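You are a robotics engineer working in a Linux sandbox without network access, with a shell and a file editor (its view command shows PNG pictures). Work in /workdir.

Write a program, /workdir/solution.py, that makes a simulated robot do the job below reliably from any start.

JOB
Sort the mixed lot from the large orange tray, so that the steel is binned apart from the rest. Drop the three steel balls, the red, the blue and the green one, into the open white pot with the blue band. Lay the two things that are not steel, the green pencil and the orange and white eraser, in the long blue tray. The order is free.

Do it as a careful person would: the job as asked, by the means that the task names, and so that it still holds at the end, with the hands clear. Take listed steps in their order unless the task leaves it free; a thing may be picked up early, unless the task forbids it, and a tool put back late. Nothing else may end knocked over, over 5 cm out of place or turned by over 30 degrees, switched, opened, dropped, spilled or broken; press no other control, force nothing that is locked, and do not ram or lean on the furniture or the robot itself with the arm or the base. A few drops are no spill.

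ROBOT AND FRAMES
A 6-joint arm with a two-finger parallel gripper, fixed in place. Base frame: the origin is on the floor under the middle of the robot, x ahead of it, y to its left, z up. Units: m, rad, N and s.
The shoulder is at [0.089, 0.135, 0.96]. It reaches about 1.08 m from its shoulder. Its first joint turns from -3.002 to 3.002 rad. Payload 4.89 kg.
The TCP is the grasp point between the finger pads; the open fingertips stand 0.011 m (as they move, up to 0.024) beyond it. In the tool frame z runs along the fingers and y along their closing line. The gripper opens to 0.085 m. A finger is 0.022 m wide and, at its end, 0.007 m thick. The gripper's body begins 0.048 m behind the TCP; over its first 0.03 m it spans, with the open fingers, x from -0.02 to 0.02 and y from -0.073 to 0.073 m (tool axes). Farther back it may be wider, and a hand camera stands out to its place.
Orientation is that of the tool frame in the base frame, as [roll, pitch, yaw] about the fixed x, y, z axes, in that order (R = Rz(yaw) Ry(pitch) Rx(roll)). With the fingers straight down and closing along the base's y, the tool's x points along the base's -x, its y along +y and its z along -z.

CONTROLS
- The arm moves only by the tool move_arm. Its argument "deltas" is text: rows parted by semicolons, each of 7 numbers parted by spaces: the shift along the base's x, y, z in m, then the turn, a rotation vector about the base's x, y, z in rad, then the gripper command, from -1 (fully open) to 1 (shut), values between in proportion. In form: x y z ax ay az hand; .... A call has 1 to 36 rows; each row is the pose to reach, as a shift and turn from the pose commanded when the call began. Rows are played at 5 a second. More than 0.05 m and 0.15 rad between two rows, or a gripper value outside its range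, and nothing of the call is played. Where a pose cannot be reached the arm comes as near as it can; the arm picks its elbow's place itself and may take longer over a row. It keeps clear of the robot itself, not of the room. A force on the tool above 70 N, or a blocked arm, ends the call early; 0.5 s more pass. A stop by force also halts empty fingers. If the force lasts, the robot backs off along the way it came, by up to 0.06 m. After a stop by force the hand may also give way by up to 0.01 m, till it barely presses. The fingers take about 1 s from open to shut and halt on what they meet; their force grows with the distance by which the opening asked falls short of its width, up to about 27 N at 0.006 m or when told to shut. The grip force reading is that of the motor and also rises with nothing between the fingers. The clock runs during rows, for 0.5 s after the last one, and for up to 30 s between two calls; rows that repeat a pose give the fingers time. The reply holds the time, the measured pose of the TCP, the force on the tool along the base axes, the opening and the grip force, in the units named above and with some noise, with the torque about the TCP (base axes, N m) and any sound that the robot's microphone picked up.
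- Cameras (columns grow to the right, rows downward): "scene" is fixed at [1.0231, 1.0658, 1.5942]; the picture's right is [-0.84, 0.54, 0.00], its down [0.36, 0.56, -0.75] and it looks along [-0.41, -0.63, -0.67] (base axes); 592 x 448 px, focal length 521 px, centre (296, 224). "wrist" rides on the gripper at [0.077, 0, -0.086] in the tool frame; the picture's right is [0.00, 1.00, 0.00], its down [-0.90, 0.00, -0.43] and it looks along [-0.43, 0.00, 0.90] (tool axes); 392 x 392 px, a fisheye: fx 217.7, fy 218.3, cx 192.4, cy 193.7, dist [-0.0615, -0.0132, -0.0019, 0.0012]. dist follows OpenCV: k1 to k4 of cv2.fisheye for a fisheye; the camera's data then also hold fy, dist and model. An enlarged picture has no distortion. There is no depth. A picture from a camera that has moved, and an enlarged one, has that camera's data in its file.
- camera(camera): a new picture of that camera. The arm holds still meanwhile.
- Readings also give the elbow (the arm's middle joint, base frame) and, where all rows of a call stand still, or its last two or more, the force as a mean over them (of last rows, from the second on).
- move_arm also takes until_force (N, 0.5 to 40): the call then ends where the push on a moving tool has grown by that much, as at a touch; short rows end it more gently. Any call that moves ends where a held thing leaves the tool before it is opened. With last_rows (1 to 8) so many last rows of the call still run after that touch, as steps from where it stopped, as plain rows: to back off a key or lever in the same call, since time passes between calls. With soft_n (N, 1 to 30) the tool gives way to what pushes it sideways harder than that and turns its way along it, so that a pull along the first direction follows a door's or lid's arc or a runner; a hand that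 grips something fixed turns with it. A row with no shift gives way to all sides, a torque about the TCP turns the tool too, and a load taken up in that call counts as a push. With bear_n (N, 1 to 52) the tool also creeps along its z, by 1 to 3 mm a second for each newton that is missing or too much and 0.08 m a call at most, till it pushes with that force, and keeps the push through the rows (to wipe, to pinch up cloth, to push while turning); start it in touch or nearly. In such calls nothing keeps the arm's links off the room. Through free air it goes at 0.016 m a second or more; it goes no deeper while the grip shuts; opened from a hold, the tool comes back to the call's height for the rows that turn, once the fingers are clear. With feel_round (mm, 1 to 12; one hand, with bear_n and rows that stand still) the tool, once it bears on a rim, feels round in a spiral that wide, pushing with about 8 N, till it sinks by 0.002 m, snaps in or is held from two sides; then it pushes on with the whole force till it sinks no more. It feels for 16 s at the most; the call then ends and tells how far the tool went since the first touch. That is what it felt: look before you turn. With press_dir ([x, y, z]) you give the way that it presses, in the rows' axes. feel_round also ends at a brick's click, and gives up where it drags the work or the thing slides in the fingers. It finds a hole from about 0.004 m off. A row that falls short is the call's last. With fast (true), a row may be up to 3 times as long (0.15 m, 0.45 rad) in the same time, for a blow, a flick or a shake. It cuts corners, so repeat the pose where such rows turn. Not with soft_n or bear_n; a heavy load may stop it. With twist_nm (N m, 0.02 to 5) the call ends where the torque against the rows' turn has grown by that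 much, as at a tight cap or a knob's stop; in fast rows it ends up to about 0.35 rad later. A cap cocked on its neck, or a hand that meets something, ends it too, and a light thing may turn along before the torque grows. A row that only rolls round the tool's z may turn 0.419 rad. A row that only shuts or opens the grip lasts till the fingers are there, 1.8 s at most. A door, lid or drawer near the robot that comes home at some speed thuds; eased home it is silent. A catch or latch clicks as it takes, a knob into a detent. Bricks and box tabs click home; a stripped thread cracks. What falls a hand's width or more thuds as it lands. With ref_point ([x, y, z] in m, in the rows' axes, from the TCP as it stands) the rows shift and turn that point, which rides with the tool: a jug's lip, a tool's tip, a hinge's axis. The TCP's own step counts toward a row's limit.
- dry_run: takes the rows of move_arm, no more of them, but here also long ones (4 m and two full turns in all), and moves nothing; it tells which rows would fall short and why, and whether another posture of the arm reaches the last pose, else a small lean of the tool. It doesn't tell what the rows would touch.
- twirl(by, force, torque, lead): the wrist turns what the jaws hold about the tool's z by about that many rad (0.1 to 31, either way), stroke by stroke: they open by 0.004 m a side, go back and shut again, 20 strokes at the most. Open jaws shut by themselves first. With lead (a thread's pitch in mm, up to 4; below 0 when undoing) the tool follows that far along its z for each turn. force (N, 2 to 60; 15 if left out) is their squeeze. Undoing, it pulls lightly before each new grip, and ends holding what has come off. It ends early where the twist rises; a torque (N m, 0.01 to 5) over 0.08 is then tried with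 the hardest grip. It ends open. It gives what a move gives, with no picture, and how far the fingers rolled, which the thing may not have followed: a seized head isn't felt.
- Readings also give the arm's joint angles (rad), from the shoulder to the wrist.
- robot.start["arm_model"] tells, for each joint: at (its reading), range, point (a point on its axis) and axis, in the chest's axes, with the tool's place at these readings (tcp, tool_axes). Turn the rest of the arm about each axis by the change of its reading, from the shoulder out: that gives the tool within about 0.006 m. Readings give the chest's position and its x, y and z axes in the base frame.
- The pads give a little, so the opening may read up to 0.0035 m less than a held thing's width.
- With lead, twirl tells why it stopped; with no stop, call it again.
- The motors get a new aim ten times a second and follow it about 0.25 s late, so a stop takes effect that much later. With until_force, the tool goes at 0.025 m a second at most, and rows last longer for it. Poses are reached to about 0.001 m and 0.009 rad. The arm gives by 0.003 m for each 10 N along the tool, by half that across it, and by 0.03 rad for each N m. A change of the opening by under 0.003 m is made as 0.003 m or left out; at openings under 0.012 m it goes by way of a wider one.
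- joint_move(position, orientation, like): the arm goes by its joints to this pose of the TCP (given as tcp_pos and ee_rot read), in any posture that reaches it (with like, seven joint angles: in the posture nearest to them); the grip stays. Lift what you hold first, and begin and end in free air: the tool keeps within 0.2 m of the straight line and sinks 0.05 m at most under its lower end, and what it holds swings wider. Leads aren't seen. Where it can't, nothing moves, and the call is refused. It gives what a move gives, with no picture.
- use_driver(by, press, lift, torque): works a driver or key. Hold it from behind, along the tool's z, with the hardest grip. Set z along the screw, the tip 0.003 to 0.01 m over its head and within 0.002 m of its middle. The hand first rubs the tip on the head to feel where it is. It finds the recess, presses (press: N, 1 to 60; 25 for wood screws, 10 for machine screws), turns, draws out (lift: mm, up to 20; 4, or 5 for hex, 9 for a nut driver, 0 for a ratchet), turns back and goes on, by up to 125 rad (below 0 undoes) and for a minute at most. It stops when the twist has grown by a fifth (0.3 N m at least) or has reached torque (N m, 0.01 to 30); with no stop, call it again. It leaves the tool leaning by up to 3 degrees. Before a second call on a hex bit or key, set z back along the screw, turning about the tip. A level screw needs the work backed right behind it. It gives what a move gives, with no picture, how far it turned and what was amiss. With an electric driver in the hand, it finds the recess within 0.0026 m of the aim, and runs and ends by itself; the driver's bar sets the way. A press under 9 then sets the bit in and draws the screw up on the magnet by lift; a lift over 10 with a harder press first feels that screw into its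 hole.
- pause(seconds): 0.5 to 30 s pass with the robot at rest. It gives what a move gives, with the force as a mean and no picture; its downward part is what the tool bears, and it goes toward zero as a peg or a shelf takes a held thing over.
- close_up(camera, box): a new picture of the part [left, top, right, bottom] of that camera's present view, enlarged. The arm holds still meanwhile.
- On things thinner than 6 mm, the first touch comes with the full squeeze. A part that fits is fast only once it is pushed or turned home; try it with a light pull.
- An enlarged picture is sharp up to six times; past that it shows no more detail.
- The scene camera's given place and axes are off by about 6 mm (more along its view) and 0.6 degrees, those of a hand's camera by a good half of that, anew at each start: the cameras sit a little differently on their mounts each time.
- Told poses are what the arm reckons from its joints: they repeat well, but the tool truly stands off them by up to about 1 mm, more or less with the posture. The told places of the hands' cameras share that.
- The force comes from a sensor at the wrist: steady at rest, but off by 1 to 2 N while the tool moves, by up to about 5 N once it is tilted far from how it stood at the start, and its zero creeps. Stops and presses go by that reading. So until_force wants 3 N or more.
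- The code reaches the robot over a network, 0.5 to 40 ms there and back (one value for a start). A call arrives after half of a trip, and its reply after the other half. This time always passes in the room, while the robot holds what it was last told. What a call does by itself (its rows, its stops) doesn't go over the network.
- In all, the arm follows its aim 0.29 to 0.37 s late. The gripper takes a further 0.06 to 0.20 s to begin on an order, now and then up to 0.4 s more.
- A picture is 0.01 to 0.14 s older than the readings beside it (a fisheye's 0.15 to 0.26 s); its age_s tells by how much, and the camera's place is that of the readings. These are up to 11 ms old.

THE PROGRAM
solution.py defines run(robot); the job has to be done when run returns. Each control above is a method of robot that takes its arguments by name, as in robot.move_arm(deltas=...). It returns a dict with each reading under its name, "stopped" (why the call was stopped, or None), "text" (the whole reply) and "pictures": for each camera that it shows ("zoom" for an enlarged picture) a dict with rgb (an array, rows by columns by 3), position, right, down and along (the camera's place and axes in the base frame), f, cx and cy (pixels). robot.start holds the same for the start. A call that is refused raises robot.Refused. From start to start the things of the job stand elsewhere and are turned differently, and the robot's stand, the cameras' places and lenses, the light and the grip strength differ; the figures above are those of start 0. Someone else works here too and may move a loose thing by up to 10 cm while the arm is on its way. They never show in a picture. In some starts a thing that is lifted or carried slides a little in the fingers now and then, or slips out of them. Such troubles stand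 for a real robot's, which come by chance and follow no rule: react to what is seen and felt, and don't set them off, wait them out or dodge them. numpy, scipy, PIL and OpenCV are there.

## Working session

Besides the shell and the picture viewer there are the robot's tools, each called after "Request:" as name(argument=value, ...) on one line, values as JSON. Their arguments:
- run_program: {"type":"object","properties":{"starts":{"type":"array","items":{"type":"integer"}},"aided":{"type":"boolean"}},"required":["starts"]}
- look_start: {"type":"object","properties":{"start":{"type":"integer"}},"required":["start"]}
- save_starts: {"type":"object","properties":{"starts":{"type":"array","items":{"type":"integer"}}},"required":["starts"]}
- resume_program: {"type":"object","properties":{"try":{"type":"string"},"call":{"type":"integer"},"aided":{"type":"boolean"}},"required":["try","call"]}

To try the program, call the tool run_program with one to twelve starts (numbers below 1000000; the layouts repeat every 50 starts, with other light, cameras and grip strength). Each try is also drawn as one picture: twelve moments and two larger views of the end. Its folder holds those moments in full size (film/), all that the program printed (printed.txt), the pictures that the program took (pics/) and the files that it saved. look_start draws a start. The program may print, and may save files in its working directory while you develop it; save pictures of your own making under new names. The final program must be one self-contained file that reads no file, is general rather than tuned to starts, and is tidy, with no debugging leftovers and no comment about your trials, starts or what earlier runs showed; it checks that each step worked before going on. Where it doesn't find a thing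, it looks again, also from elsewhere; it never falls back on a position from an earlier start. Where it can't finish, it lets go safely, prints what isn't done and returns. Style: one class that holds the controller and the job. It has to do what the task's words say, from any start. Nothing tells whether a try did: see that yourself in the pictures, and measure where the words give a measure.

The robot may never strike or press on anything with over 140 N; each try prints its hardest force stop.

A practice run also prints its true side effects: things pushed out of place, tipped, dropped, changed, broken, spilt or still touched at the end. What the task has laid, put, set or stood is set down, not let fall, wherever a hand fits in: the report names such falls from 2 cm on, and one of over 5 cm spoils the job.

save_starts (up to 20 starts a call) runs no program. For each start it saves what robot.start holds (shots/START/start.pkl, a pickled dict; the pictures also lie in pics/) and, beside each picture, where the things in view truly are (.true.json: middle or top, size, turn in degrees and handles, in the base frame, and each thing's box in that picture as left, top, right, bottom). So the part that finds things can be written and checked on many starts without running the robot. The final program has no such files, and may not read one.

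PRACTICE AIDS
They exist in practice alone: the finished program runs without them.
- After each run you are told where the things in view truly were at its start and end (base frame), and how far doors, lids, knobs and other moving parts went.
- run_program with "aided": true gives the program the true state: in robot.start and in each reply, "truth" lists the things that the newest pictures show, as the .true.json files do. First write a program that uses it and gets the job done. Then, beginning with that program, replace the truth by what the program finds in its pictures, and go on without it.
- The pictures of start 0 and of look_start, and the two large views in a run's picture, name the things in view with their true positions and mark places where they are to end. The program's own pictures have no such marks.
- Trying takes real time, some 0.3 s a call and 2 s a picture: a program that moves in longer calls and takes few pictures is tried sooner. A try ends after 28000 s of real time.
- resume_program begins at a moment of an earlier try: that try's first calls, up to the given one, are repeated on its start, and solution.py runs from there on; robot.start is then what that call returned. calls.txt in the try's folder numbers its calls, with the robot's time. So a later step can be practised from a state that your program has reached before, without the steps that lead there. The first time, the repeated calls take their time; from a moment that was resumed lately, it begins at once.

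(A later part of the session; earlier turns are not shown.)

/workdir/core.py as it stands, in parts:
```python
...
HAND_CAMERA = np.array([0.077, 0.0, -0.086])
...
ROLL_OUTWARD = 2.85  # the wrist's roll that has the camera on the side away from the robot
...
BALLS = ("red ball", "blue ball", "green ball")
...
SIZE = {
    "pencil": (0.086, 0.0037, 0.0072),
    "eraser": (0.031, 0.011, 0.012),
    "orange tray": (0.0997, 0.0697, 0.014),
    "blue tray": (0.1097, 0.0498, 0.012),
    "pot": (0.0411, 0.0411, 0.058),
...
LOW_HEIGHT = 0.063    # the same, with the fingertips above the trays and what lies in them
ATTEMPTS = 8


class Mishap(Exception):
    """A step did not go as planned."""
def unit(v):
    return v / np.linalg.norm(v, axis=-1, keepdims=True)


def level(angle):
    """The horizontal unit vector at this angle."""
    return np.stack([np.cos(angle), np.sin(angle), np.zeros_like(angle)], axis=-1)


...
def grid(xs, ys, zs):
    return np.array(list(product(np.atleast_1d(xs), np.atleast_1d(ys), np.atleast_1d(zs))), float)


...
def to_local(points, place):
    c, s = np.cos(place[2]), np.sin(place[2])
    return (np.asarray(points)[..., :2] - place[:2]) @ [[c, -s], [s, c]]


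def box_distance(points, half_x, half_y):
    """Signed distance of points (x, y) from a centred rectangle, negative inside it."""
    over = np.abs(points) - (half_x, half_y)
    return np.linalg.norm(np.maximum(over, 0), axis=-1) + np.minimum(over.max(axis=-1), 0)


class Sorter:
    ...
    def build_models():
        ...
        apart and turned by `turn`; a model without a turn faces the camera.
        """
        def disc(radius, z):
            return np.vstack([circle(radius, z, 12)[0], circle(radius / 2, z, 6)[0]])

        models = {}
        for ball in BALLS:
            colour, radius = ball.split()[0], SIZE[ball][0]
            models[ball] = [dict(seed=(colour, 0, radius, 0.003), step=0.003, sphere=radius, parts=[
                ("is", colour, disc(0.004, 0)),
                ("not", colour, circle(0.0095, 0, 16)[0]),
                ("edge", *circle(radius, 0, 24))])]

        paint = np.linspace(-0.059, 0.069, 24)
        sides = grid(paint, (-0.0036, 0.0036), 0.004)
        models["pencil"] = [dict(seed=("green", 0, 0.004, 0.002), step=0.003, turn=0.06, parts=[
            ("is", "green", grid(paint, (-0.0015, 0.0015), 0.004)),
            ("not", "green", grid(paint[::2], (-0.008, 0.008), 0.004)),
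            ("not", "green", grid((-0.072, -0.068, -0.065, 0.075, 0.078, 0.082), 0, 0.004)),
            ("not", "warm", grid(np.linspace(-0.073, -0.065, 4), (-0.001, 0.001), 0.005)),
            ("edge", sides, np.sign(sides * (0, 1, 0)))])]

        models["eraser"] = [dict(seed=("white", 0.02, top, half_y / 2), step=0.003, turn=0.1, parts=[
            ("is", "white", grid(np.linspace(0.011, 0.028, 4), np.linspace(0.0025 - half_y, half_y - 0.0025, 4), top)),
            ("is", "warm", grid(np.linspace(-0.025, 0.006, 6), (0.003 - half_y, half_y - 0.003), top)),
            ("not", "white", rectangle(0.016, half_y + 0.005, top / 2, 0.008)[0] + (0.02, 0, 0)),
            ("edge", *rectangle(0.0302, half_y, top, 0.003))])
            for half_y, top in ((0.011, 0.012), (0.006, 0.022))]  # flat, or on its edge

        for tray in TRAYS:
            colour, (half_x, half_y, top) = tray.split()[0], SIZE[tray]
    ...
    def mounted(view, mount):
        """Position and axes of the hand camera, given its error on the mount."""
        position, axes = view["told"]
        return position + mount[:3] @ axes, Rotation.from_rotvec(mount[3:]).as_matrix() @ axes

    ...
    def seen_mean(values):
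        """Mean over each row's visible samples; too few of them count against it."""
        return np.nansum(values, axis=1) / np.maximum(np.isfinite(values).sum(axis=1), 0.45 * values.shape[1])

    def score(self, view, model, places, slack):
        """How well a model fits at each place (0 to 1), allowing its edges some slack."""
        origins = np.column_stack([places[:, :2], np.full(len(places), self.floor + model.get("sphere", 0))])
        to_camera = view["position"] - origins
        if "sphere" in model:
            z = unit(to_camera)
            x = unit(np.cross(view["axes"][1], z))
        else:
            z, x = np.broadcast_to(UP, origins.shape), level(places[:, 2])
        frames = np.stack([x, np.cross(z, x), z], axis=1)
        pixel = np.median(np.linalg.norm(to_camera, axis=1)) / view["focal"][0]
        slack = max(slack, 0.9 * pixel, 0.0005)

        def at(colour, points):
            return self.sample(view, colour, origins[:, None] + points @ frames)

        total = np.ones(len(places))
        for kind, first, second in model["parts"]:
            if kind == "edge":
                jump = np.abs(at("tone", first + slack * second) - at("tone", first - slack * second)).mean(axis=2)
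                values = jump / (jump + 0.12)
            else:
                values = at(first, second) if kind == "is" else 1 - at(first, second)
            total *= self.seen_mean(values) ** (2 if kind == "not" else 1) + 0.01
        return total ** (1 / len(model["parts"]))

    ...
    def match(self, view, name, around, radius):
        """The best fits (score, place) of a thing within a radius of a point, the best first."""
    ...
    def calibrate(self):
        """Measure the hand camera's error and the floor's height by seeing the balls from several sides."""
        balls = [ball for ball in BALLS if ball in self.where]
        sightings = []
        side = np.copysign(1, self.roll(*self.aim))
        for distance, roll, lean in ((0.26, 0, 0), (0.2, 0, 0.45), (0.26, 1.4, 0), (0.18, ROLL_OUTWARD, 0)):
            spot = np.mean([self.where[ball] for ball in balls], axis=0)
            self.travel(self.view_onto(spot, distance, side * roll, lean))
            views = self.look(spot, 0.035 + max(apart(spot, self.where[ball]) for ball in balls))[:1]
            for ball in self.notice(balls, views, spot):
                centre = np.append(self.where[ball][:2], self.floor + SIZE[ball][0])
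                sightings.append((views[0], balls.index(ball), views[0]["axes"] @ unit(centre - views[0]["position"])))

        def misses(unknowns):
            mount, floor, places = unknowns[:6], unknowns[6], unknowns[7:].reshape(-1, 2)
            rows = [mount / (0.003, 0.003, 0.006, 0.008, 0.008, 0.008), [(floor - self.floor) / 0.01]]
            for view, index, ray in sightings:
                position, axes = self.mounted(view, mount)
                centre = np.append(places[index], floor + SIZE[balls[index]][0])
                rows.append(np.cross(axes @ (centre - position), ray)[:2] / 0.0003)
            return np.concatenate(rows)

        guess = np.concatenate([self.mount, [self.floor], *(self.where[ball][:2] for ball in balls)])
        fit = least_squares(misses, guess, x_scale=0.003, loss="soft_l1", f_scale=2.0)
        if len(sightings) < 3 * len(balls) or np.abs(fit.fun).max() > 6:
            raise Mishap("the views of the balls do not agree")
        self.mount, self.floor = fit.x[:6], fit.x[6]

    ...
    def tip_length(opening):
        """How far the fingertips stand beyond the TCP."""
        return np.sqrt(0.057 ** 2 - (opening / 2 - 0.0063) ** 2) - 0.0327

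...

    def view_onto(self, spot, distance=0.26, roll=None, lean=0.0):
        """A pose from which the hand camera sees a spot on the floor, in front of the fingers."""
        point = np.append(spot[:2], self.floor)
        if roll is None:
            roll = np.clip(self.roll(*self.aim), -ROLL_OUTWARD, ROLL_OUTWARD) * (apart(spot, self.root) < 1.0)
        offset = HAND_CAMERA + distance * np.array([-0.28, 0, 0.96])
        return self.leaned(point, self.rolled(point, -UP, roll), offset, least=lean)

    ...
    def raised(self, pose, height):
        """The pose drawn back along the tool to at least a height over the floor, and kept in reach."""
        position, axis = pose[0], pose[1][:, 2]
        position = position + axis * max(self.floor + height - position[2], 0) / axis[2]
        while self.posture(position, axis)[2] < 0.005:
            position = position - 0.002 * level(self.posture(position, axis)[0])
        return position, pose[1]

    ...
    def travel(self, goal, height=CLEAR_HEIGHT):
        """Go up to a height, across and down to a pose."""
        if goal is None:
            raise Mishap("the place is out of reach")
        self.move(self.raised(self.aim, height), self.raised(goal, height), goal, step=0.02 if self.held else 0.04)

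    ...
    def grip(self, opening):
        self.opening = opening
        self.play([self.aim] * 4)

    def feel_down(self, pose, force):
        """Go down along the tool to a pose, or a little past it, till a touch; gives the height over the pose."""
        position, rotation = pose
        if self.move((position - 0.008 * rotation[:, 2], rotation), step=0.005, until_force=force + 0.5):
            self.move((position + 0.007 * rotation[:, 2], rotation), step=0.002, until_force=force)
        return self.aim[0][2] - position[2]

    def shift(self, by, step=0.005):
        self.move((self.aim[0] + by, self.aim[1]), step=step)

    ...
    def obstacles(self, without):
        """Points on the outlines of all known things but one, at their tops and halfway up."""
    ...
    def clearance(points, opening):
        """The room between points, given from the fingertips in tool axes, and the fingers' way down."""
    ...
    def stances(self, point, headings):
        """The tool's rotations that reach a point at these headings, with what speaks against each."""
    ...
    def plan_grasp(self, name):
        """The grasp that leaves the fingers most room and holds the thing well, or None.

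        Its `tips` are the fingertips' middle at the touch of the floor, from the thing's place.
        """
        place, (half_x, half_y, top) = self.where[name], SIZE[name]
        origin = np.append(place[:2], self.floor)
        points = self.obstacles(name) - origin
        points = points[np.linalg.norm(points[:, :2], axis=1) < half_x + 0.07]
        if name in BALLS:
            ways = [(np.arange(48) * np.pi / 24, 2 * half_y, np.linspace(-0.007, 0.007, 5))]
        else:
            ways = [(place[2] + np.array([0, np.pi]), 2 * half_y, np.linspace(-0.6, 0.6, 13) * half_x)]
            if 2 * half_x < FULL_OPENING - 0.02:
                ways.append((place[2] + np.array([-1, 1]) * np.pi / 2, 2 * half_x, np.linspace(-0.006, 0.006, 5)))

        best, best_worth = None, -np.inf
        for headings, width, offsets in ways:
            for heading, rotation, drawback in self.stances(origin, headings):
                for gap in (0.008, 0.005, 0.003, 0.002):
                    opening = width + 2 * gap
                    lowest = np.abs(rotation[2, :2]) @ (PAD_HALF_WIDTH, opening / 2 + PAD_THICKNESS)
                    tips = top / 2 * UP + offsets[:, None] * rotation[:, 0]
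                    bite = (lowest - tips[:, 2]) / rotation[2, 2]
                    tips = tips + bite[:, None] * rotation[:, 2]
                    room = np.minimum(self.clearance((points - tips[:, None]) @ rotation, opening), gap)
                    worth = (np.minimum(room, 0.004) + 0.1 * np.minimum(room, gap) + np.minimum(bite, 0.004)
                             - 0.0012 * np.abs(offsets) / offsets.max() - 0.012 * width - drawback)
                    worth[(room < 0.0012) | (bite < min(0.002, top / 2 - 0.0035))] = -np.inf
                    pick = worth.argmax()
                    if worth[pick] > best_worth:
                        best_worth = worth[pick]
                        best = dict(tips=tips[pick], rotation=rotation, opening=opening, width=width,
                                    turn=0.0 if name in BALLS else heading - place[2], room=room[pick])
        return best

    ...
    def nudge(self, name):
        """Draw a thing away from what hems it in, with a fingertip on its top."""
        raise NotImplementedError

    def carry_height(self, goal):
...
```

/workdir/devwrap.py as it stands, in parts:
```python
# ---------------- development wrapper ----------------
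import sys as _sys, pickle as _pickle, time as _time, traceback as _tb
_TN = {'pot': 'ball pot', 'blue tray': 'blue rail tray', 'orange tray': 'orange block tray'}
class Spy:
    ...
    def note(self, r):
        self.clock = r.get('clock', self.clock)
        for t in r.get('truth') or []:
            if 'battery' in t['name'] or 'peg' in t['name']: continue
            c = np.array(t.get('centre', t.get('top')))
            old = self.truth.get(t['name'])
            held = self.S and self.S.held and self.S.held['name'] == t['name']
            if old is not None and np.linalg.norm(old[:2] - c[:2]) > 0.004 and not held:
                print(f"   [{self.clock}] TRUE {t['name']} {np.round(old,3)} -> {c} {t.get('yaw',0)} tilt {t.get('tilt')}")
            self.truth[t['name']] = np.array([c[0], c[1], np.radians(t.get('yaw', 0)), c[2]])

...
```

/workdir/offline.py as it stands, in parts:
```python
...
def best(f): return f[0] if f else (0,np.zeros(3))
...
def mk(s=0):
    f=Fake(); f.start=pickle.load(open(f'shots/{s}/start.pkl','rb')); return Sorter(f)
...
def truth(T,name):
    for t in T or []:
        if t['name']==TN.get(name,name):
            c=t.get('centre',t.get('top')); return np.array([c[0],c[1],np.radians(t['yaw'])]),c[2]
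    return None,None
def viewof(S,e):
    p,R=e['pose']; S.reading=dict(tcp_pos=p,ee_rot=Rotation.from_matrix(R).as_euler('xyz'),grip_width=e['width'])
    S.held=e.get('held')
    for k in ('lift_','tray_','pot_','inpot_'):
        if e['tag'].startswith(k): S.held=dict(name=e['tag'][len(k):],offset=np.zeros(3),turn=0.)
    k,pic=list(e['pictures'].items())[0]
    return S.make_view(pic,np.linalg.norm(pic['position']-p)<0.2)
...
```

```bash
cd /workdir && cat runs/009_start0/dev.txt; grep -v find runs/009_start15/dev.txt; grep 'calibrate\|pick_' runs/009_start15/dev.txt
```

```text
  [10.0] #2 locate_pot_zoom: find pot ['0.91/0.38', '0.88/0.54'] [0.986 0.433 1.561] err 2.0 3.0
  [15.4] #5 locate_blue tray_zoom: find blue tray ['0.87/0.61'] [0.493 0.811 2.406] err -1.9 2.2 -0.1
  [21.1] #8 locate_orange tray_zoom: find orange tray ['0.80/0.58'] [0.69  0.594 2.359] err -1.4 2.9 0.2
  [21.1] #10 survey_orange tray_zoom: find pencil ['0.90/0.79'] [0.662 0.566 5.501] err -2.6 3.3 0.2
  [21.1] #10 survey_orange tray_zoom: find eraser ['0.93/0.84'] [0.672 0.647 5.506] err -1.4 3.1 0.5
  [21.1] #10 survey_orange tray_zoom: find red ball ['0.95'] [0.761 0.573 1.586] err 0.6 3.0
  [21.1] #10 survey_orange tray_zoom: find blue ball ['0.93'] [0.729 0.548 1.177] err 0.7 3.1
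  [21.1] #10 survey_orange tray_zoom: find green ball ['0.94/0.67'] [0.718 0.601 0.54 ] err 1.0 3.0
  [29.0] #12 calibrate_orange tray_zoom: find red ball ['0.95'] [ 0.761  0.567 -2.768] err 0.5 -3.4
  [29.0] #12 calibrate_orange tray_zoom: find blue ball ['0.95'] [ 0.729  0.542 -2.948] err 0.8 -3.2
  [29.0] #12 calibrate_orange tray_zoom: find green ball ['0.95/0.63'] [ 0.718  0.595 -2.249] err 1.1 -3.2
  [31.4] #14 calibrate_orange tray_zoom: find red ball ['0.94'] [ 0.761  0.567 -2.701] err 0.6 -2.9
  [31.4] #14 calibrate_orange tray_zoom: find blue ball ['0.90'] [ 0.729  0.543 -2.752] err 1.3 -2.4
  [31.4] #14 calibrate_orange tray_zoom: find green ball ['0.94/0.61'] [ 0.718  0.595 -2.357] err 1.0 -2.7
  [36.1] #16 calibrate_orange tray_zoom: find red ball ['0.95'] [ 0.763  0.569 -1.659] err 3.4 -0.5
  [36.1] #16 calibrate_orange tray_zoom: find blue ball ['0.95'] [ 0.732  0.545 -1.023] err 3.5 -0.5
  [36.1] #16 calibrate_orange tray_zoom: find green ball ['0.95/0.62'] [ 0.721  0.597 -1.218] err 3.8 -0.5
  [40.1] #18 calibrate_orange tray_zoom: find red ball ['0.95'] [0.761 0.572 0.329] err 0.8 2.3
  [40.1] #18 calibrate_orange tray_zoom: find blue ball ['0.94'] [0.729 0.547 0.527] err 0.7 2.4
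  [40.1] #18 calibrate_orange tray_zoom: find green ball ['0.95/0.71'] [ 0.718  0.601 -0.268] err 1.0 2.5
CAL [ 1.60e+00  1.00e-01  1.50e+00  5.10e+00 -4.20e+00 -1.70e+00  8.03e+02] n 12 rms 0.29 max 0.74
  [42.2] #20 locate_pencil_zoom: find pencil ['0.91'] [0.662 0.563 5.501] err -0.1 0.9 0.2
  [42.2] #20 locate_pencil_zoom: find orange tray ['0.83/0.56'] [0.69  0.591 2.356] err 0.7 0.3 0.0
  [42.2] #20 locate_pencil_zoom: find eraser ['0.94/0.84'] [0.672 0.643 5.5  ] err 1.5 0.0 0.1
  [42.2] #20 locate_pencil_zoom: find red ball ['0.95'] [0.76  0.57  2.667] err -0.2 -0.2
  [42.2] #20 locate_pencil_zoom: find blue ball ['0.94'] [0.728 0.545 1.52 ] err 0.1 0.1
  [42.2] #20 locate_pencil_zoom: find green ball ['0.94/0.66'] [ 0.718  0.598 -0.843] err 0.6 -0.2
GRASP pencil {'tips': [0.0, 0.0, 0.0], 'rotation': [0.0, 0.0, -1.0], 'opening': 0.0174, 'width': 0.0074, 'turn': 0.0, 'room': 0.005} t 0.1
  [49.3] #22 pick_pencil_zoom: find pencil ['0.93/0.75'] [0.66  0.563 5.498] err -1.3 0.6 -0.0
  [55.2] touch h=-0.5 z=0.8267 aimerr [-0.2  0.1  0.1] xyerr [0. 0.] F [-0.3, -0.2, 1.0] lean 0.00
  [58.4] shut 0.0068 F [-0.3, 0.1, 1.4]
  [64.7] #24 lay_pencil_zoom: find blue tray ['0.89/0.77'] [0.493 0.808 2.409] err 0.0 -0.2 0.0
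  [70.9] touch h=-0.2 z=0.8280 aimerr [ 0.2 -0.4 -0.4] xyerr [ 0.4 -0.2] F [0.7, 0.0, 0.9] lean 0.00
  [72.2] let go pencil w 0.0068 at [0.48  0.792 0.829] lean 0.00 F [0.5, -0.3, 0.2]
  [79.1] #26 locate_pencil_zoom: find pencil ['0.91'] [0.479 0.791 5.55 ] err -2.0 0.0 -0.0
  [79.1] #26 locate_pencil_zoom: find blue tray ['0.86/0.61'] [0.493 0.808 2.406] err 0.3 0.2 -0.1
  [82.8] #28 locate_eraser_zoom: find eraser ['0.93/0.83'] [0.672 0.644 5.494] err 0.3 -0.4 -0.2
  [82.8] #28 locate_eraser_zoom: find orange tray ['0.84/0.60'] [0.689 0.591 2.356] err 0.1 0.6 0.0
  [82.8] #28 locate_eraser_zoom: find red ball ['0.95'] [0.76  0.57  3.075] err -0.1 0.5
  [82.8] #28 locate_eraser_zoom: find blue ball ['0.95'] [0.728 0.546 2.344] err 0.3 0.8
  [82.8] #28 locate_eraser_zoom: find green ball ['0.94'] [ 0.718  0.598 -2.196] err 0.6 0.4
GRASP eraser {'tips': [0.0, 0.0, 0.0], 'rotation': [0.0, 0.0, -1.0], 'opening': 0.038, 'width': 0.022, 'turn': 0.0, 'room': 0.008} t 0.1
  [89.8] #30 pick_eraser_zoom: find eraser ['0.92/0.79'] [0.673 0.643 5.487] err 1.1 -0.1 -0.6
  [95.5] touch h=-0.8 z=0.8250 aimerr [-0.2 -1.  -0.5] xyerr [-0.1 -0.7] F [-0.1, -0.2, 1.9] lean 0.00
  [98.8] shut 0.022 F [-0.1, -0.4, 0.2]
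  [104.6] #32 lay_eraser_zoom: find blue tray ['0.89/0.77'] [0.493 0.808 2.406] err -0.1 0.5 -0.1
  [104.6] #32 lay_eraser_zoom: find pencil ['0.89/0.83'] [0.495 0.776 2.411] err 20.5 0.2 0.2
  [111.2] touch h=-0.1 z=0.8278 aimerr [ 0.2  0.1 -0.5] xyerr [0.4 0.4] F [0.0, 0.1, 1.9] lean 0.10
  [112.5] let go eraser w 0.022 at [0.503 0.818 0.829] lean 0.10 F [0.4, -0.6, 0.9]
  [119.2] #34 locate_eraser_zoom: find eraser ['0.94/0.69'] [0.503 0.82  5.538] err -0.0 -0.1 -0.7
  [119.2] #34 locate_eraser_zoom: find blue tray ['0.87/0.64'] [0.494 0.808 2.406] err 0.4 0.4 -0.1
  [119.2] #34 locate_eraser_zoom: find pencil ['0.91'] [0.479 0.792 5.554] err -1.8 0.8 0.2
  [124.0] #36 locate_red ball_zoom: find red ball ['0.95'] [ 0.76   0.57  -1.368] err 0.4 -0.1
  [124.0] #36 locate_red ball_zoom: find orange tray ['0.83/0.61', '0.72/0.51'] [0.691 0.591 2.356] err 1.5 0.9 0.0
  [124.0] #36 locate_red ball_zoom: find blue ball ['0.92'] [ 0.729  0.545 -0.787] err 0.8 0.2
  [124.0] #36 locate_red ball_zoom: find green ball ['0.95'] [ 0.718  0.598 -1.048] err 0.3 -0.3
GRASP red ball {'tips': [0.0, 0.0, 0.0], 'rotation': [0.0, 0.0, -1.0], 'opening': 0.0287, 'width': 0.0127, 'turn': 0.0, 'room': 0.008} t 0.2
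  [130.4] #38 pick_red ball_zoom: find red ball ['0.96'] [ 0.76   0.569 -1.616] err 0.3 -0.7
  [136.0] touch h=-0.9 z=0.8258 aimerr [-0.4  0.7 -0.1] xyerr [-1.  -0.1] F [1.0, -0.2, 1.6] lean 0.00
  [139.4] shut 0.0124 F [0.8, -0.4, 0.7]
  [147.1] #40 drop_red ball_zoom: find pot ['0.89', '0.87/0.53'] [ 0.984  0.431 -1.431] err 0.2 1.4
  [151.9] let go red ball w 0.0124 at [0.974 0.428 0.859] lean 0.44 F [1.6, -1.4, 2.3]
   [153.6] TRUE red ball [0.981 0.43  0.838 0.842] -> [0.981 0.435 0.808] 46.0 tilt 67
  [158.0] #42 locate_red ball_zoom: find red ball ['0.90'] [ 0.981  0.435 -0.704] err 0.1 -0.1
  [158.0] #42 locate_red ball_zoom: find pot ['0.89/0.44', '0.87/0.45'] [0.985 0.432 2.415] err 0.5 1.7
  [161.1] #44 locate_blue ball_zoom: find blue ball ['0.92'] [0.728 0.545 0.184] err 0.1 0.1
  [161.1] #44 locate_blue ball_zoom: find orange tray ['0.82/0.56'] [0.69  0.591 2.356] err 0.9 0.2 0.0
  [161.1] #44 locate_blue ball_zoom: find green ball ['0.94'] [ 0.718  0.598 -0.441] err -0.1 -0.3
GRASP blue ball {'tips': [0.0, 0.0, 0.0], 'rotation': [0.0, 0.0, -1.0], 'opening': 0.0287, 'width': 0.0127, 'turn': 0.0, 'room': 0.008} t 0.2
  [166.3] #46 pick_blue ball_zoom: find blue ball ['0.89'] [0.728 0.545 0.227] err 0.4 -0.0
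  [171.8] touch h=-0.7 z=0.8260 aimerr [ 0.3  0.2 -0.3] xyerr [0.6 0.2] F [0.0, -0.3, 1.4] lean 0.00
  [175.2] shut 0.0124 F [0.0, -0.5, 0.8]
  [181.3] #48 drop_blue ball_zoom: find pot ['0.89/0.40', '0.86/0.52'] [ 0.984  0.431 -1.634] err -0.2 1.1
  [186.1] let go blue ball w 0.0124 at [0.974 0.428 0.859] lean 0.44 F [1.8, -1.0, 2.5]
   [188.0] TRUE red ball [0.981 0.435 0.803 0.808] -> [0.985 0.444 0.808] -78.0 tilt 128
   [188.0] TRUE blue ball [ 0.981  0.43  -1.047  0.841] -> [0.964 0.41  0.808] 14.0 tilt 112
  [192.6] #50 locate_blue ball_zoom: find blue ball ['0.90'] [0.965 0.41  0.774] err 0.6 0.1
  [194.4] #52 locate_blue ball_zoom: find blue ball ['0.89'] [0.965 0.41  0.821] err 0.5 -0.0
  [194.4] #52 locate_blue ball_zoom: find pot ['0.89/0.43', '0.87/0.46'] [0.984 0.431 0.761] err 0.2 1.4
  [194.4] #52 locate_blue ball_zoom: find red ball ['0.90'] [ 0.985  0.444 -1.685] err -0.2 0.2
  [197.7] #54 locate_green ball_zoom: find green ball ['0.94'] [0.718 0.598 0.206] err -0.1 -0.1
  [197.7] #54 locate_green ball_zoom: find orange tray ['0.79'] [0.69  0.591 2.359] err 0.6 0.6 0.2
GRASP green ball {'tips': [0.0, 0.0, 0.0], 'rotation': [0.0, 0.0, -1.0], 'opening': 0.0287, 'width': 0.0127, 'turn': 0.0, 'room': 0.008} t 0.2
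  [202.9] #56 pick_green ball_zoom: find green ball ['0.96'] [0.718 0.598 0.23 ] err 0.1 -0.0
  [208.5] touch h=-0.7 z=0.8260 aimerr [-0.4 -0.2 -0.4] xyerr [-0.   0.3] F [0.6, -0.7, 1.4] lean 0.00
  [211.9] shut 0.0124 F [0.4, -0.4, 0.7]
  [218.3] #58 drop_green ball_zoom: find pot ['0.90'] [ 0.984  0.43  -1.641] err 0.1 0.4
  [223.1] let go green ball w 0.0124 at [0.974 0.427 0.859] lean 0.44 F [2.1, -1.6, 2.9]
   [224.8] TRUE green ball [ 0.981  0.429 -1.065  0.841] -> [0.978 0.434 0.808] 78.0 tilt 98
  [229.3] #60 locate_green ball_zoom: find green ball ['0.88'] [ 0.978  0.434 -0.859] err -0.1 0.3
  [229.3] #60 locate_green ball_zoom: find pot ['0.88/0.44'] [ 0.985  0.43  -1.531] err 0.6 0.5
  [229.3] #60 locate_green ball_zoom: find red ball ['0.91'] [ 0.985  0.445 -1.67 ] err -0.2 0.1
  [229.3] #60 locate_green ball_zoom: find blue ball ['0.90'] [0.964 0.41  0.764] err 0.5 0.2
  [231.1] #62 locate_green ball_zoom: find green ball ['0.89'] [ 0.979  0.434 -0.094] err 0.6 0.4
  [231.1] #62 locate_green ball_zoom: find pot ['0.88/0.39', '0.87/0.46'] [0.984 0.432 0.64 ] err 0.4 1.5
  [231.1] #62 locate_green ball_zoom: find red ball ['0.91'] [ 0.985  0.445 -1.62 ] err -0.2 0.0
  [231.1] #62 locate_green ball_zoom: find blue ball ['0.90'] [0.965 0.41  0.717] err 0.6 0.2
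  [233.0] #64 locate_blue ball_zoom: find blue ball ['0.90'] [0.965 0.41  0.768] err 0.6 0.3
  [233.0] #64 locate_blue ball_zoom: find pot ['0.88/0.45', '0.87/0.45'] [0.984 0.432 0.675] err 0.5 1.7
  [233.0] #64 locate_blue ball_zoom: find red ball ['0.91'] [ 0.985  0.445 -1.643] err -0.2 0.2
  [233.0] #64 locate_blue ball_zoom: find green ball ['0.88'] [ 0.978  0.435 -0.677] err 0.3 0.7
  [234.9] #66 locate_red ball_zoom: find red ball ['0.91'] [ 0.985  0.445 -1.642] err -0.2 0.1
  [234.9] #66 locate_red ball_zoom: find pot ['0.88/0.41', '0.87/0.45'] [ 0.984  0.432 -1.481] err 0.5 1.6
  [234.9] #66 locate_red ball_zoom: find blue ball ['0.90'] [0.965 0.41  0.767] err 0.6 0.2
  [234.9] #66 locate_red ball_zoom: find green ball ['0.89'] [ 0.978  0.434 -0.676] err 0.5 0.3
  [239.6] #68 locate_eraser_zoom: find eraser ['0.95/0.76'] [0.503 0.82  5.55 ] err -0.3 0.2 -0.0
  [239.6] #68 locate_eraser_zoom: find blue tray ['0.87/0.63'] [0.494 0.808 2.406] err 0.6 0.2 -0.1
  [239.6] #68 locate_eraser_zoom: find pencil ['0.91/0.84'] [0.479 0.791 5.55 ] err -1.4 -0.1 -0.0
  [242.5] #70 locate_pencil_zoom: find pencil ['0.92/0.84'] [0.479 0.791 5.55 ] err -1.6 -0.2 -0.0
  [242.5] #70 locate_pencil_zoom: find blue tray ['0.88/0.63'] [0.494 0.808 2.406] err 0.6 0.1 -0.1
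  [242.5] #70 locate_pencil_zoom: find eraser ['0.96'] [0.503 0.82  5.544] err -0.3 0.1 -0.4
Everything is sorted.
END 242.5 cpu 22
   [10.3] TRUE riser block [ 0.969  0.587 -1.833  0.806] -> [1.266 0.29  0.806] 135.0 tilt 0
   [26.1] TRUE riser block [1.266 0.29  2.356 0.806] -> [0.969 0.587 0.806] -105.0 tilt 0
CAL [ -3.2  -1.    3.1  -4.6  10.5  -1.3 804.3] n 12 rms 0.35 max 1.31
GRASP pencil {'tips': [0.0, 0.0, 0.0], 'rotation': [0.0, 0.0, -1.0], 'opening': 0.0174, 'width': 0.0074, 'turn': 3.1416, 'room': 0.0043} t 0.1
  [59.9] touch h=-1.0 z=0.8276 aimerr [-0.4  0.2  0.2] xyerr [-0.2  0.3] F [-0.3, -0.2, 1.7] lean 0.00
  [63.1] shut 0.0068 F [-0.5, 0.5, 1.2]
  [78.3] touch h=-0.6 z=0.8290 aimerr [ 0.3 -0.4  0.4] xyerr [ 0.5 -0.7] F [-0.4, 0.1, 0.6] lean 0.00
  [79.6] let go pencil w 0.0068 at [0.45  0.789 0.83 ] lean 0.01 F [0.0, 0.3, 0.9]
GRASP eraser {'tips': [0.0, 0.0, 0.0], 'rotation': [0.0, 0.0, -1.0], 'opening': 0.038, 'width': 0.022, 'turn': 3.1416, 'room': 0.008} t 0.1
  [101.1] touch h=-0.5 z=0.8267 aimerr [-1.3  0.1  0.4] xyerr [-0.4  0.4] F [-0.4, 0.1, 0.9] lean 0.00
  [104.2] shut 0.022 F [-0.3, 0.1, 0.6]
  [116.3] touch h=-0.3 z=0.8291 aimerr [-0.5 -0.3 -0.5] xyerr [-0.9 -0.9] F [0.4, -0.2, 1.5] lean 0.02
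  [117.5] let go eraser w 0.022 at [0.447 0.822 0.83 ] lean 0.02 F [-0.6, -0.4, 0.1]
GRASP red ball {'tips': [0.0, 0.0, 0.0], 'rotation': [0.0, 0.0, -1.0], 'opening': 0.0287, 'width': 0.0127, 'turn': 0.0, 'room': 0.0064} t 0.2
  [140.5] touch h=-0.6 z=0.8274 aimerr [ 0.3  0.7 -0.3] xyerr [0.5 0.7] F [-0.1, 0.2, 1.2] lean 0.00
  [143.8] shut 0.0124 F [-0.1, 0.2, 0.6]
   [152.5] TRUE riser block [ 0.969  0.587 -1.833  0.806] -> [1.266 0.29  0.876] 15.0 tilt 0
  [156.9] let go red ball w 0.0124 at [1.005 0.241 0.862] lean 0.30 F [1.5, 0.6, 0.7]
   [158.8] TRUE red ball [1.011 0.243 2.618 0.842] -> [1.011 0.239 0.808] 166.0 tilt 85
   [166.6] TRUE riser block [ 1.266  0.29  -0.785  0.866] -> [0.969 0.587 0.806] -105.0 tilt 0
GRASP blue ball {'tips': [0.0, 0.0, 0.0], 'rotation': [0.0, 0.0, -1.0], 'opening': 0.0287, 'width': 0.0127, 'turn': 0.0, 'room': 0.008} t 0.2
  [177.4] touch h=-0.5 z=0.8275 aimerr [ 0.3 -0.2 -0.1] xyerr [0.4 0. ] F [-0.1, 0.4, 2.0] lean 0.00
  [180.5] shut 0.0124 F [-0.2, 0.1, 0.9]
   [187.4] TRUE start tile [ 0.969  0.587 -0.785  0.825] -> [1.362 0.188 0.82 ] -45.0 tilt 0
   [187.4] TRUE riser block [ 0.969  0.587 -1.833  0.806] -> [1.266 0.29  0.876] 15.0 tilt 0
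  [191.8] let go blue ball w 0.0124 at [1.005 0.241 0.862] lean 0.30 F [1.2, 0.0, 0.1]
   [193.4] TRUE red ball [1.011 0.239 2.897 0.808] -> [1.038 0.226 0.808] 175.0 tilt 52
   [193.4] TRUE blue ball [ 1.01   0.242 -1.169  0.841] -> [0.993 0.269 0.808] 45.0 tilt 116
   [203.2] TRUE start tile [ 1.362  0.188 -0.785  0.82 ] -> [0.969 0.587 0.825] -45.0 tilt 0
   [203.2] TRUE riser block [ 1.266  0.29  -0.785  0.866] -> [0.969 0.587 0.806] -105.0 tilt 0
GRASP green ball {'tips': [0.0, 0.0, 0.0], 'rotation': [0.0, 0.0, -1.0], 'opening': 0.0287, 'width': 0.0127, 'turn': 0.0, 'room': 0.008} t 0.2
  [213.4] touch h=-0.7 z=0.8273 aimerr [-0.2 -0.1 -0.8] xyerr [-0.3  0. ] F [-0.6, 1.0, 1.4] lean 0.00
  [216.7] shut 0.0124 F [-0.9, 1.0, 1.4]
   [224.0] TRUE start tile [ 0.969  0.587 -0.785  0.825] -> [1.362 0.188 0.82 ] -45.0 tilt 0
   [224.0] TRUE riser block [ 0.969  0.587 -1.833  0.806] -> [1.266 0.29  0.876] 15.0 tilt 0
  [228.4] let go green ball w 0.0124 at [1.005 0.241 0.862] lean 0.30 F [0.8, -0.2, 0.9]
   [230.1] TRUE green ball [ 1.01   0.242 -1.187  0.841] -> [1.01  0.237 0.808] -1.0 tilt 91
Everything is sorted.
END 249.2 cpu 23
  [33.3] #18 calibrate_orange tray_zoom: find red ball ['0.96'] [ 0.762  0.505 -2.657] err 1.7 5.9
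  [33.3] #18 calibrate_orange tray_zoom: find blue ball ['0.95'] [ 0.729  0.479 -2.793] err 0.8 5.0
  [33.3] #18 calibrate_orange tray_zoom: find green ball ['0.95/0.62'] [ 0.718  0.534 -2.096] err -0.3 6.8
  [35.9] #20 calibrate_orange tray_zoom: find red ball ['0.94'] [ 0.764  0.505 -2.742] err 4.1 5.9
  [35.9] #20 calibrate_orange tray_zoom: find blue ball ['0.92'] [ 0.731  0.479 -2.827] err 2.8 4.6
  [35.9] #20 calibrate_orange tray_zoom: find green ball ['0.94/0.57'] [ 0.719  0.535 -2.413] err 1.2 7.5
  [40.4] #22 calibrate_orange tray_zoom: find red ball ['0.96'] [0.769 0.5   2.434] err 8.7 0.9
  [40.4] #22 calibrate_orange tray_zoom: find blue ball ['0.95'] [0.736 0.474 1.999] err 7.8 0.1
  [40.4] #22 calibrate_orange tray_zoom: find green ball ['0.95/0.62'] [0.724 0.529 2.285] err 6.5 1.9
  [44.4] #24 calibrate_orange tray_zoom: find red ball ['0.96'] [0.765 0.493 1.239] err 4.6 -5.6
  [44.4] #24 calibrate_orange tray_zoom: find blue ball ['0.94'] [0.731 0.467 0.969] err 2.9 -7.1
  [44.4] #24 calibrate_orange tray_zoom: find green ball ['0.95/0.68'] [0.72  0.523 0.203] err 2.1 -4.3
  [54.3] #28 pick_pencil_zoom: find pencil ['0.89/0.81'] [0.664 0.492 5.516] err 1.2 2.6 1.1
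  [95.6] #38 pick_eraser_zoom: find eraser ['0.93/0.85'] [0.674 0.573 5.5  ] err 1.5 0.8 0.1
  [135.3] #46 pick_red ball_zoom: find red ball ['0.96'] [ 0.762  0.499 -2.967] err 2.2 -0.3
  [172.2] #54 pick_blue ball_zoom: find blue ball ['0.91'] [0.729 0.473 0.816] err 1.1 -1.2
  [208.2] #64 pick_green ball_zoom: find green ball ['0.96'] [0.719 0.526 0.933] err 0.7 -1.0
```

View /workdir/runs/009_start0/film.png

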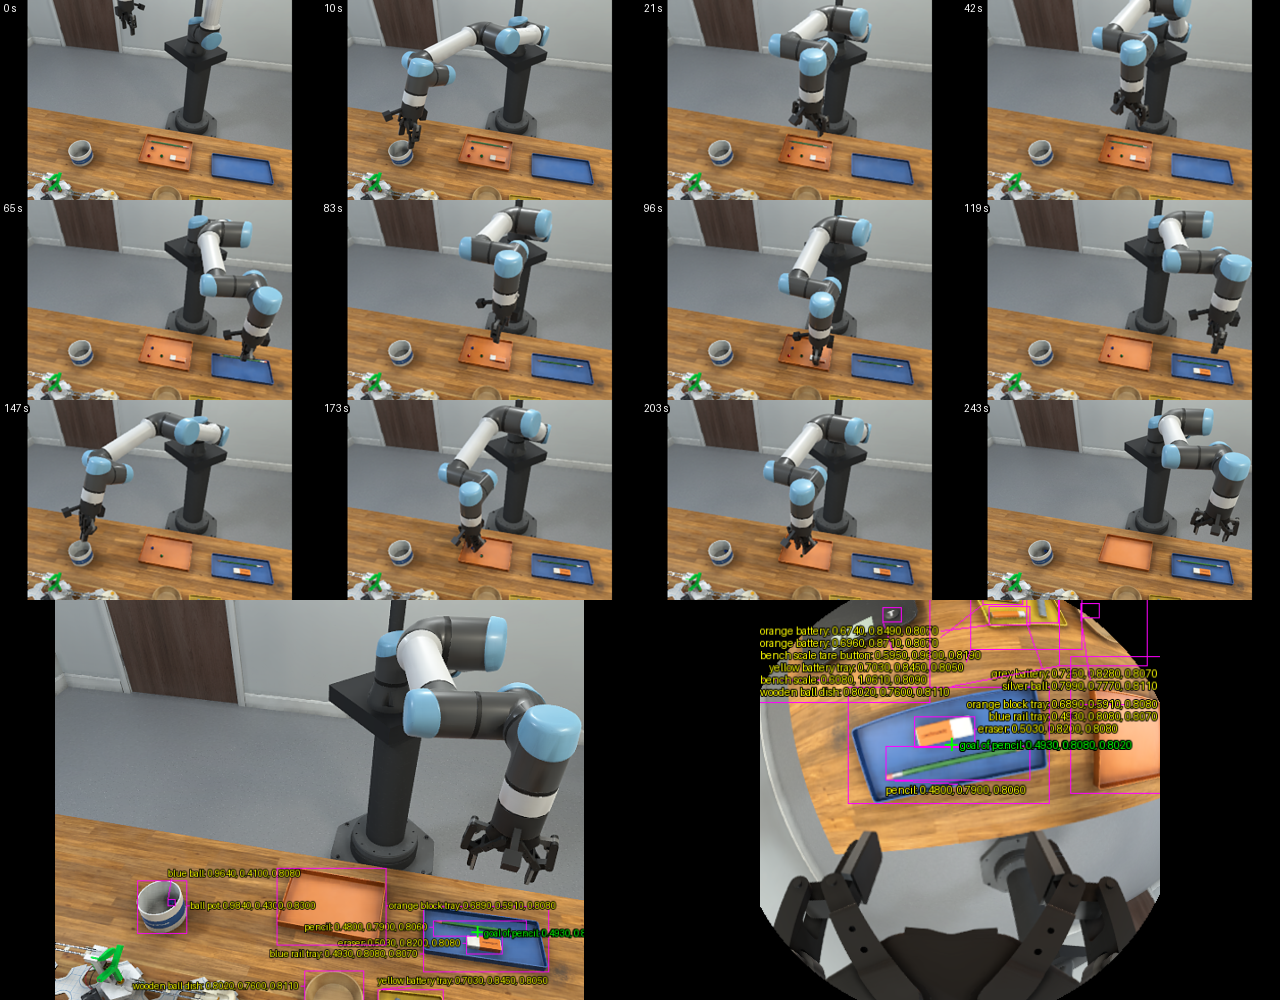

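```bash
cd /workdir && cat > t6.py <<'E'
from offline import *
np.set_printoptions(suppress=True,linewidth=200)
for d in sys.argv[1:]:
    L=pickle.load(open(d+'/log.pkl','rb')); S=mk()
    obs=[]
    for k,e in enumerate(L):
        if not e['tag'].endswith('zoom') or e['held']: continue
        S.mount=L[-1]['mount']; S.floor=L[-1]['floor']; v=None
        for b in BALLS:
            t,z=truth(e['truth'],b)
            if t is None: continue
            v=v or viewof(S,e)
            sc,pl=best(S.match(v,b,t,0.012))
            if sc>0.85: obs.append((v,np.array([t[0],t[1],0.80835]),v['axes']@unit(np.array([pl[0],pl[1],S.floor+0.00635])-v['position']),e['tag'],k))
    for free in (0,1):
        def res(m):
            r=[m[:3]/0.01*0.0003,m[3:6]/0.02*0.0003,[m[6]*(1e-4 if free else 10)]]
            for v,P,ray,_,_ in obs:
                p,A=S.mounted(v,m[:6]); ray=unit(ray*(1+m[6],1+m[6],1))
                r.append(np.cross(A@(P-p),ray)[:2])
            return np.concatenate(r)*1000
        o=least_squares(res,np.zeros(7),x_scale=0.003)
        print(d,len(obs),np.round(o.x*1000,1),'rms %.2f'%np.sqrt(np.mean(o.fun[7:]**2)),' online',np.round(L[-1]['mount']*1000,1),L[-1]['floor'])
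E
python3 t6.py runs/009_start0 runs/009_start15
```

```text
runs/009_start0 55 [ 1.5  0.1  1.2  4.8 -4.9 -3.   0. ] rms 0.35  online [ 1.6  0.1  1.5  5.1 -4.2 -1.7] 0.8029687172369643
runs/009_start0 55 [ 1.5 -0.1  2.8  6.2 -4.9 -3.   8.7] rms 0.35  online [ 1.6  0.1  1.5  5.1 -4.2 -1.7] 0.8029687172369643
runs/009_start15 55 [-4.4 -3.4 10.1 -0.4  6.8 -0.3 -0. ] rms 0.89  online [-3.2 -1.   3.1 -4.6 10.5 -1.3] 0.8043142493780764
runs/009_start15 55 [ -4.4  -3.2   6.6  -1.2   6.4  -0.3 -17.1] rms 0.89  online [-3.2 -1.   3.1 -4.6 10.5 -1.3] 0.8043142493780764
```

```bash
cd /workdir && python3 - <<'E'
s=open('core.py').read()
s=s.replace('''            total *= self.seen_mean(values) ** (2 if kind == "not" else 1) + 0.01
''','''            total *= self.seen_mean(values) ** (model.get("strict", 1) if kind == "not" else 1) + 0.01
''')
s=s.replace('''step=0.003, sphere=radius, parts=[''','''step=0.003, sphere=radius, strict=2, parts=[''')
s=s.replace('''step=0.003, turn=0.06, parts=[''','''step=0.003, turn=0.06, strict=2, parts=[''')
s=s.replace('''step=0.003, turn=0.1, parts=[''','''step=0.003, turn=0.1, strict=2, parts=[''')
s=s.replace('''        for distance, roll, lean in ((0.26, 0, 0), (0.2, 0, 0.45), (0.26, 1.4, 0), (0.18, ROLL_OUTWARD, 0)):
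            spot = np.mean([self.where[ball] for ball in balls], axis=0)
            self.travel(self.view_onto(spot, distance, side * roll, lean))
''','''        for offset, roll, lean in CALIBRATION_VIEWS:
            spot = np.mean([self.where[ball] for ball in balls], axis=0)
            self.travel(self.view_onto(spot, offset, side * roll, lean))
''')
s=s.replace('''ATTEMPTS = 8
''','''OVERVIEW = (0.004, 0.0, 0.164)  # where a thing that is looked at lies in the tool frame
CALIBRATION_VIEWS = (           # the same for the balls, with the wrist's roll and the tool's lean
    ((0.07, 0.0, 0.17), ROLL_OUTWARD, 0), ((0.0, 0.0, 0.075), ROLL_OUTWARD, 0), ((0.0, -0.08, 0.17), 1.4, 0),
    ((0.0, 0.0, 0.075), 0, 0), ((0.02, 0.0, 0.11), 0, 0.45), ((0.07, 0.07, 0.17), 0, 0))
ATTEMPTS = 8
''')
s=s.replace('''    def view_onto(self, spot, distance=0.26, roll=None, lean=0.0):''','''    def view_onto(self, spot, offset=OVERVIEW, roll=None, lean=0.0):''')
s=s.replace('''        offset = HAND_CAMERA + distance * np.array([-0.28, 0, 0.96])
''','')
s=s.replace('''        raise NotImplementedError
''','''        place, (half_x, half_y, top) = self.where[name], SIZE[name]
        summit = np.append(place[:2], self.floor + top)
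        points = self.obstacles(name) - summit
        points = points[np.linalg.norm(points[:, :2], axis=1) < half_x + 0.07]

        def gain(way):
            return sum(box_distance(to_local(points, np.append(d * way[:2], place[2])), half_x, half_y).min()
                       for d in (0.003, 0.008, 0.015, 0.025))

        way = max(level(np.arange(24) * np.pi / 12), key=gain)
        best, best_worth = None, -np.inf
        for _, rotation, drawback in self.stances(summit, np.arange(48) * np.pi / 24):
            tips = grid(np.linspace(-0.009, 0.009, 9), np.linspace(-0.005, 0.005, 5), 0) @ rotation.T
            room = self.clearance((points - tips[:, None]) @ rotation, 0)
            worth = np.minimum(room, 0.002) - 0.1 * np.linalg.norm(tips, axis=1) - drawback
            if worth.max() > best_worth:
                best_worth = worth.max()
                best = summit + tips[worth.argmax()] - self.tip_length(0) * rotation[:, 2], rotation
        if best is None:
            raise Mishap(f"the {name} is out of reach")
        self.grip(0.002)
        self.travel(self.raised(best, LOW_HEIGHT))
        self.feel_down(best, 3)
        self.shift(0.02 * way, step=0.004)
''')
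open('core.py','w').write(s)
d=open('devwrap.py').read()
d=d.replace("or 'peg' in t['name']: continue","or 'peg' in t['name'] or 'riser' in t['name'] or 'tile' in t['name']: continue").replace("import sys as _sys","np.set_printoptions(suppress=True)\nimport sys as _sys")
open('devwrap.py','w').write(d)
E
cat core.py devwrap.py > solution.py; python3 -c "import solution"
```

```text
(no output)
```

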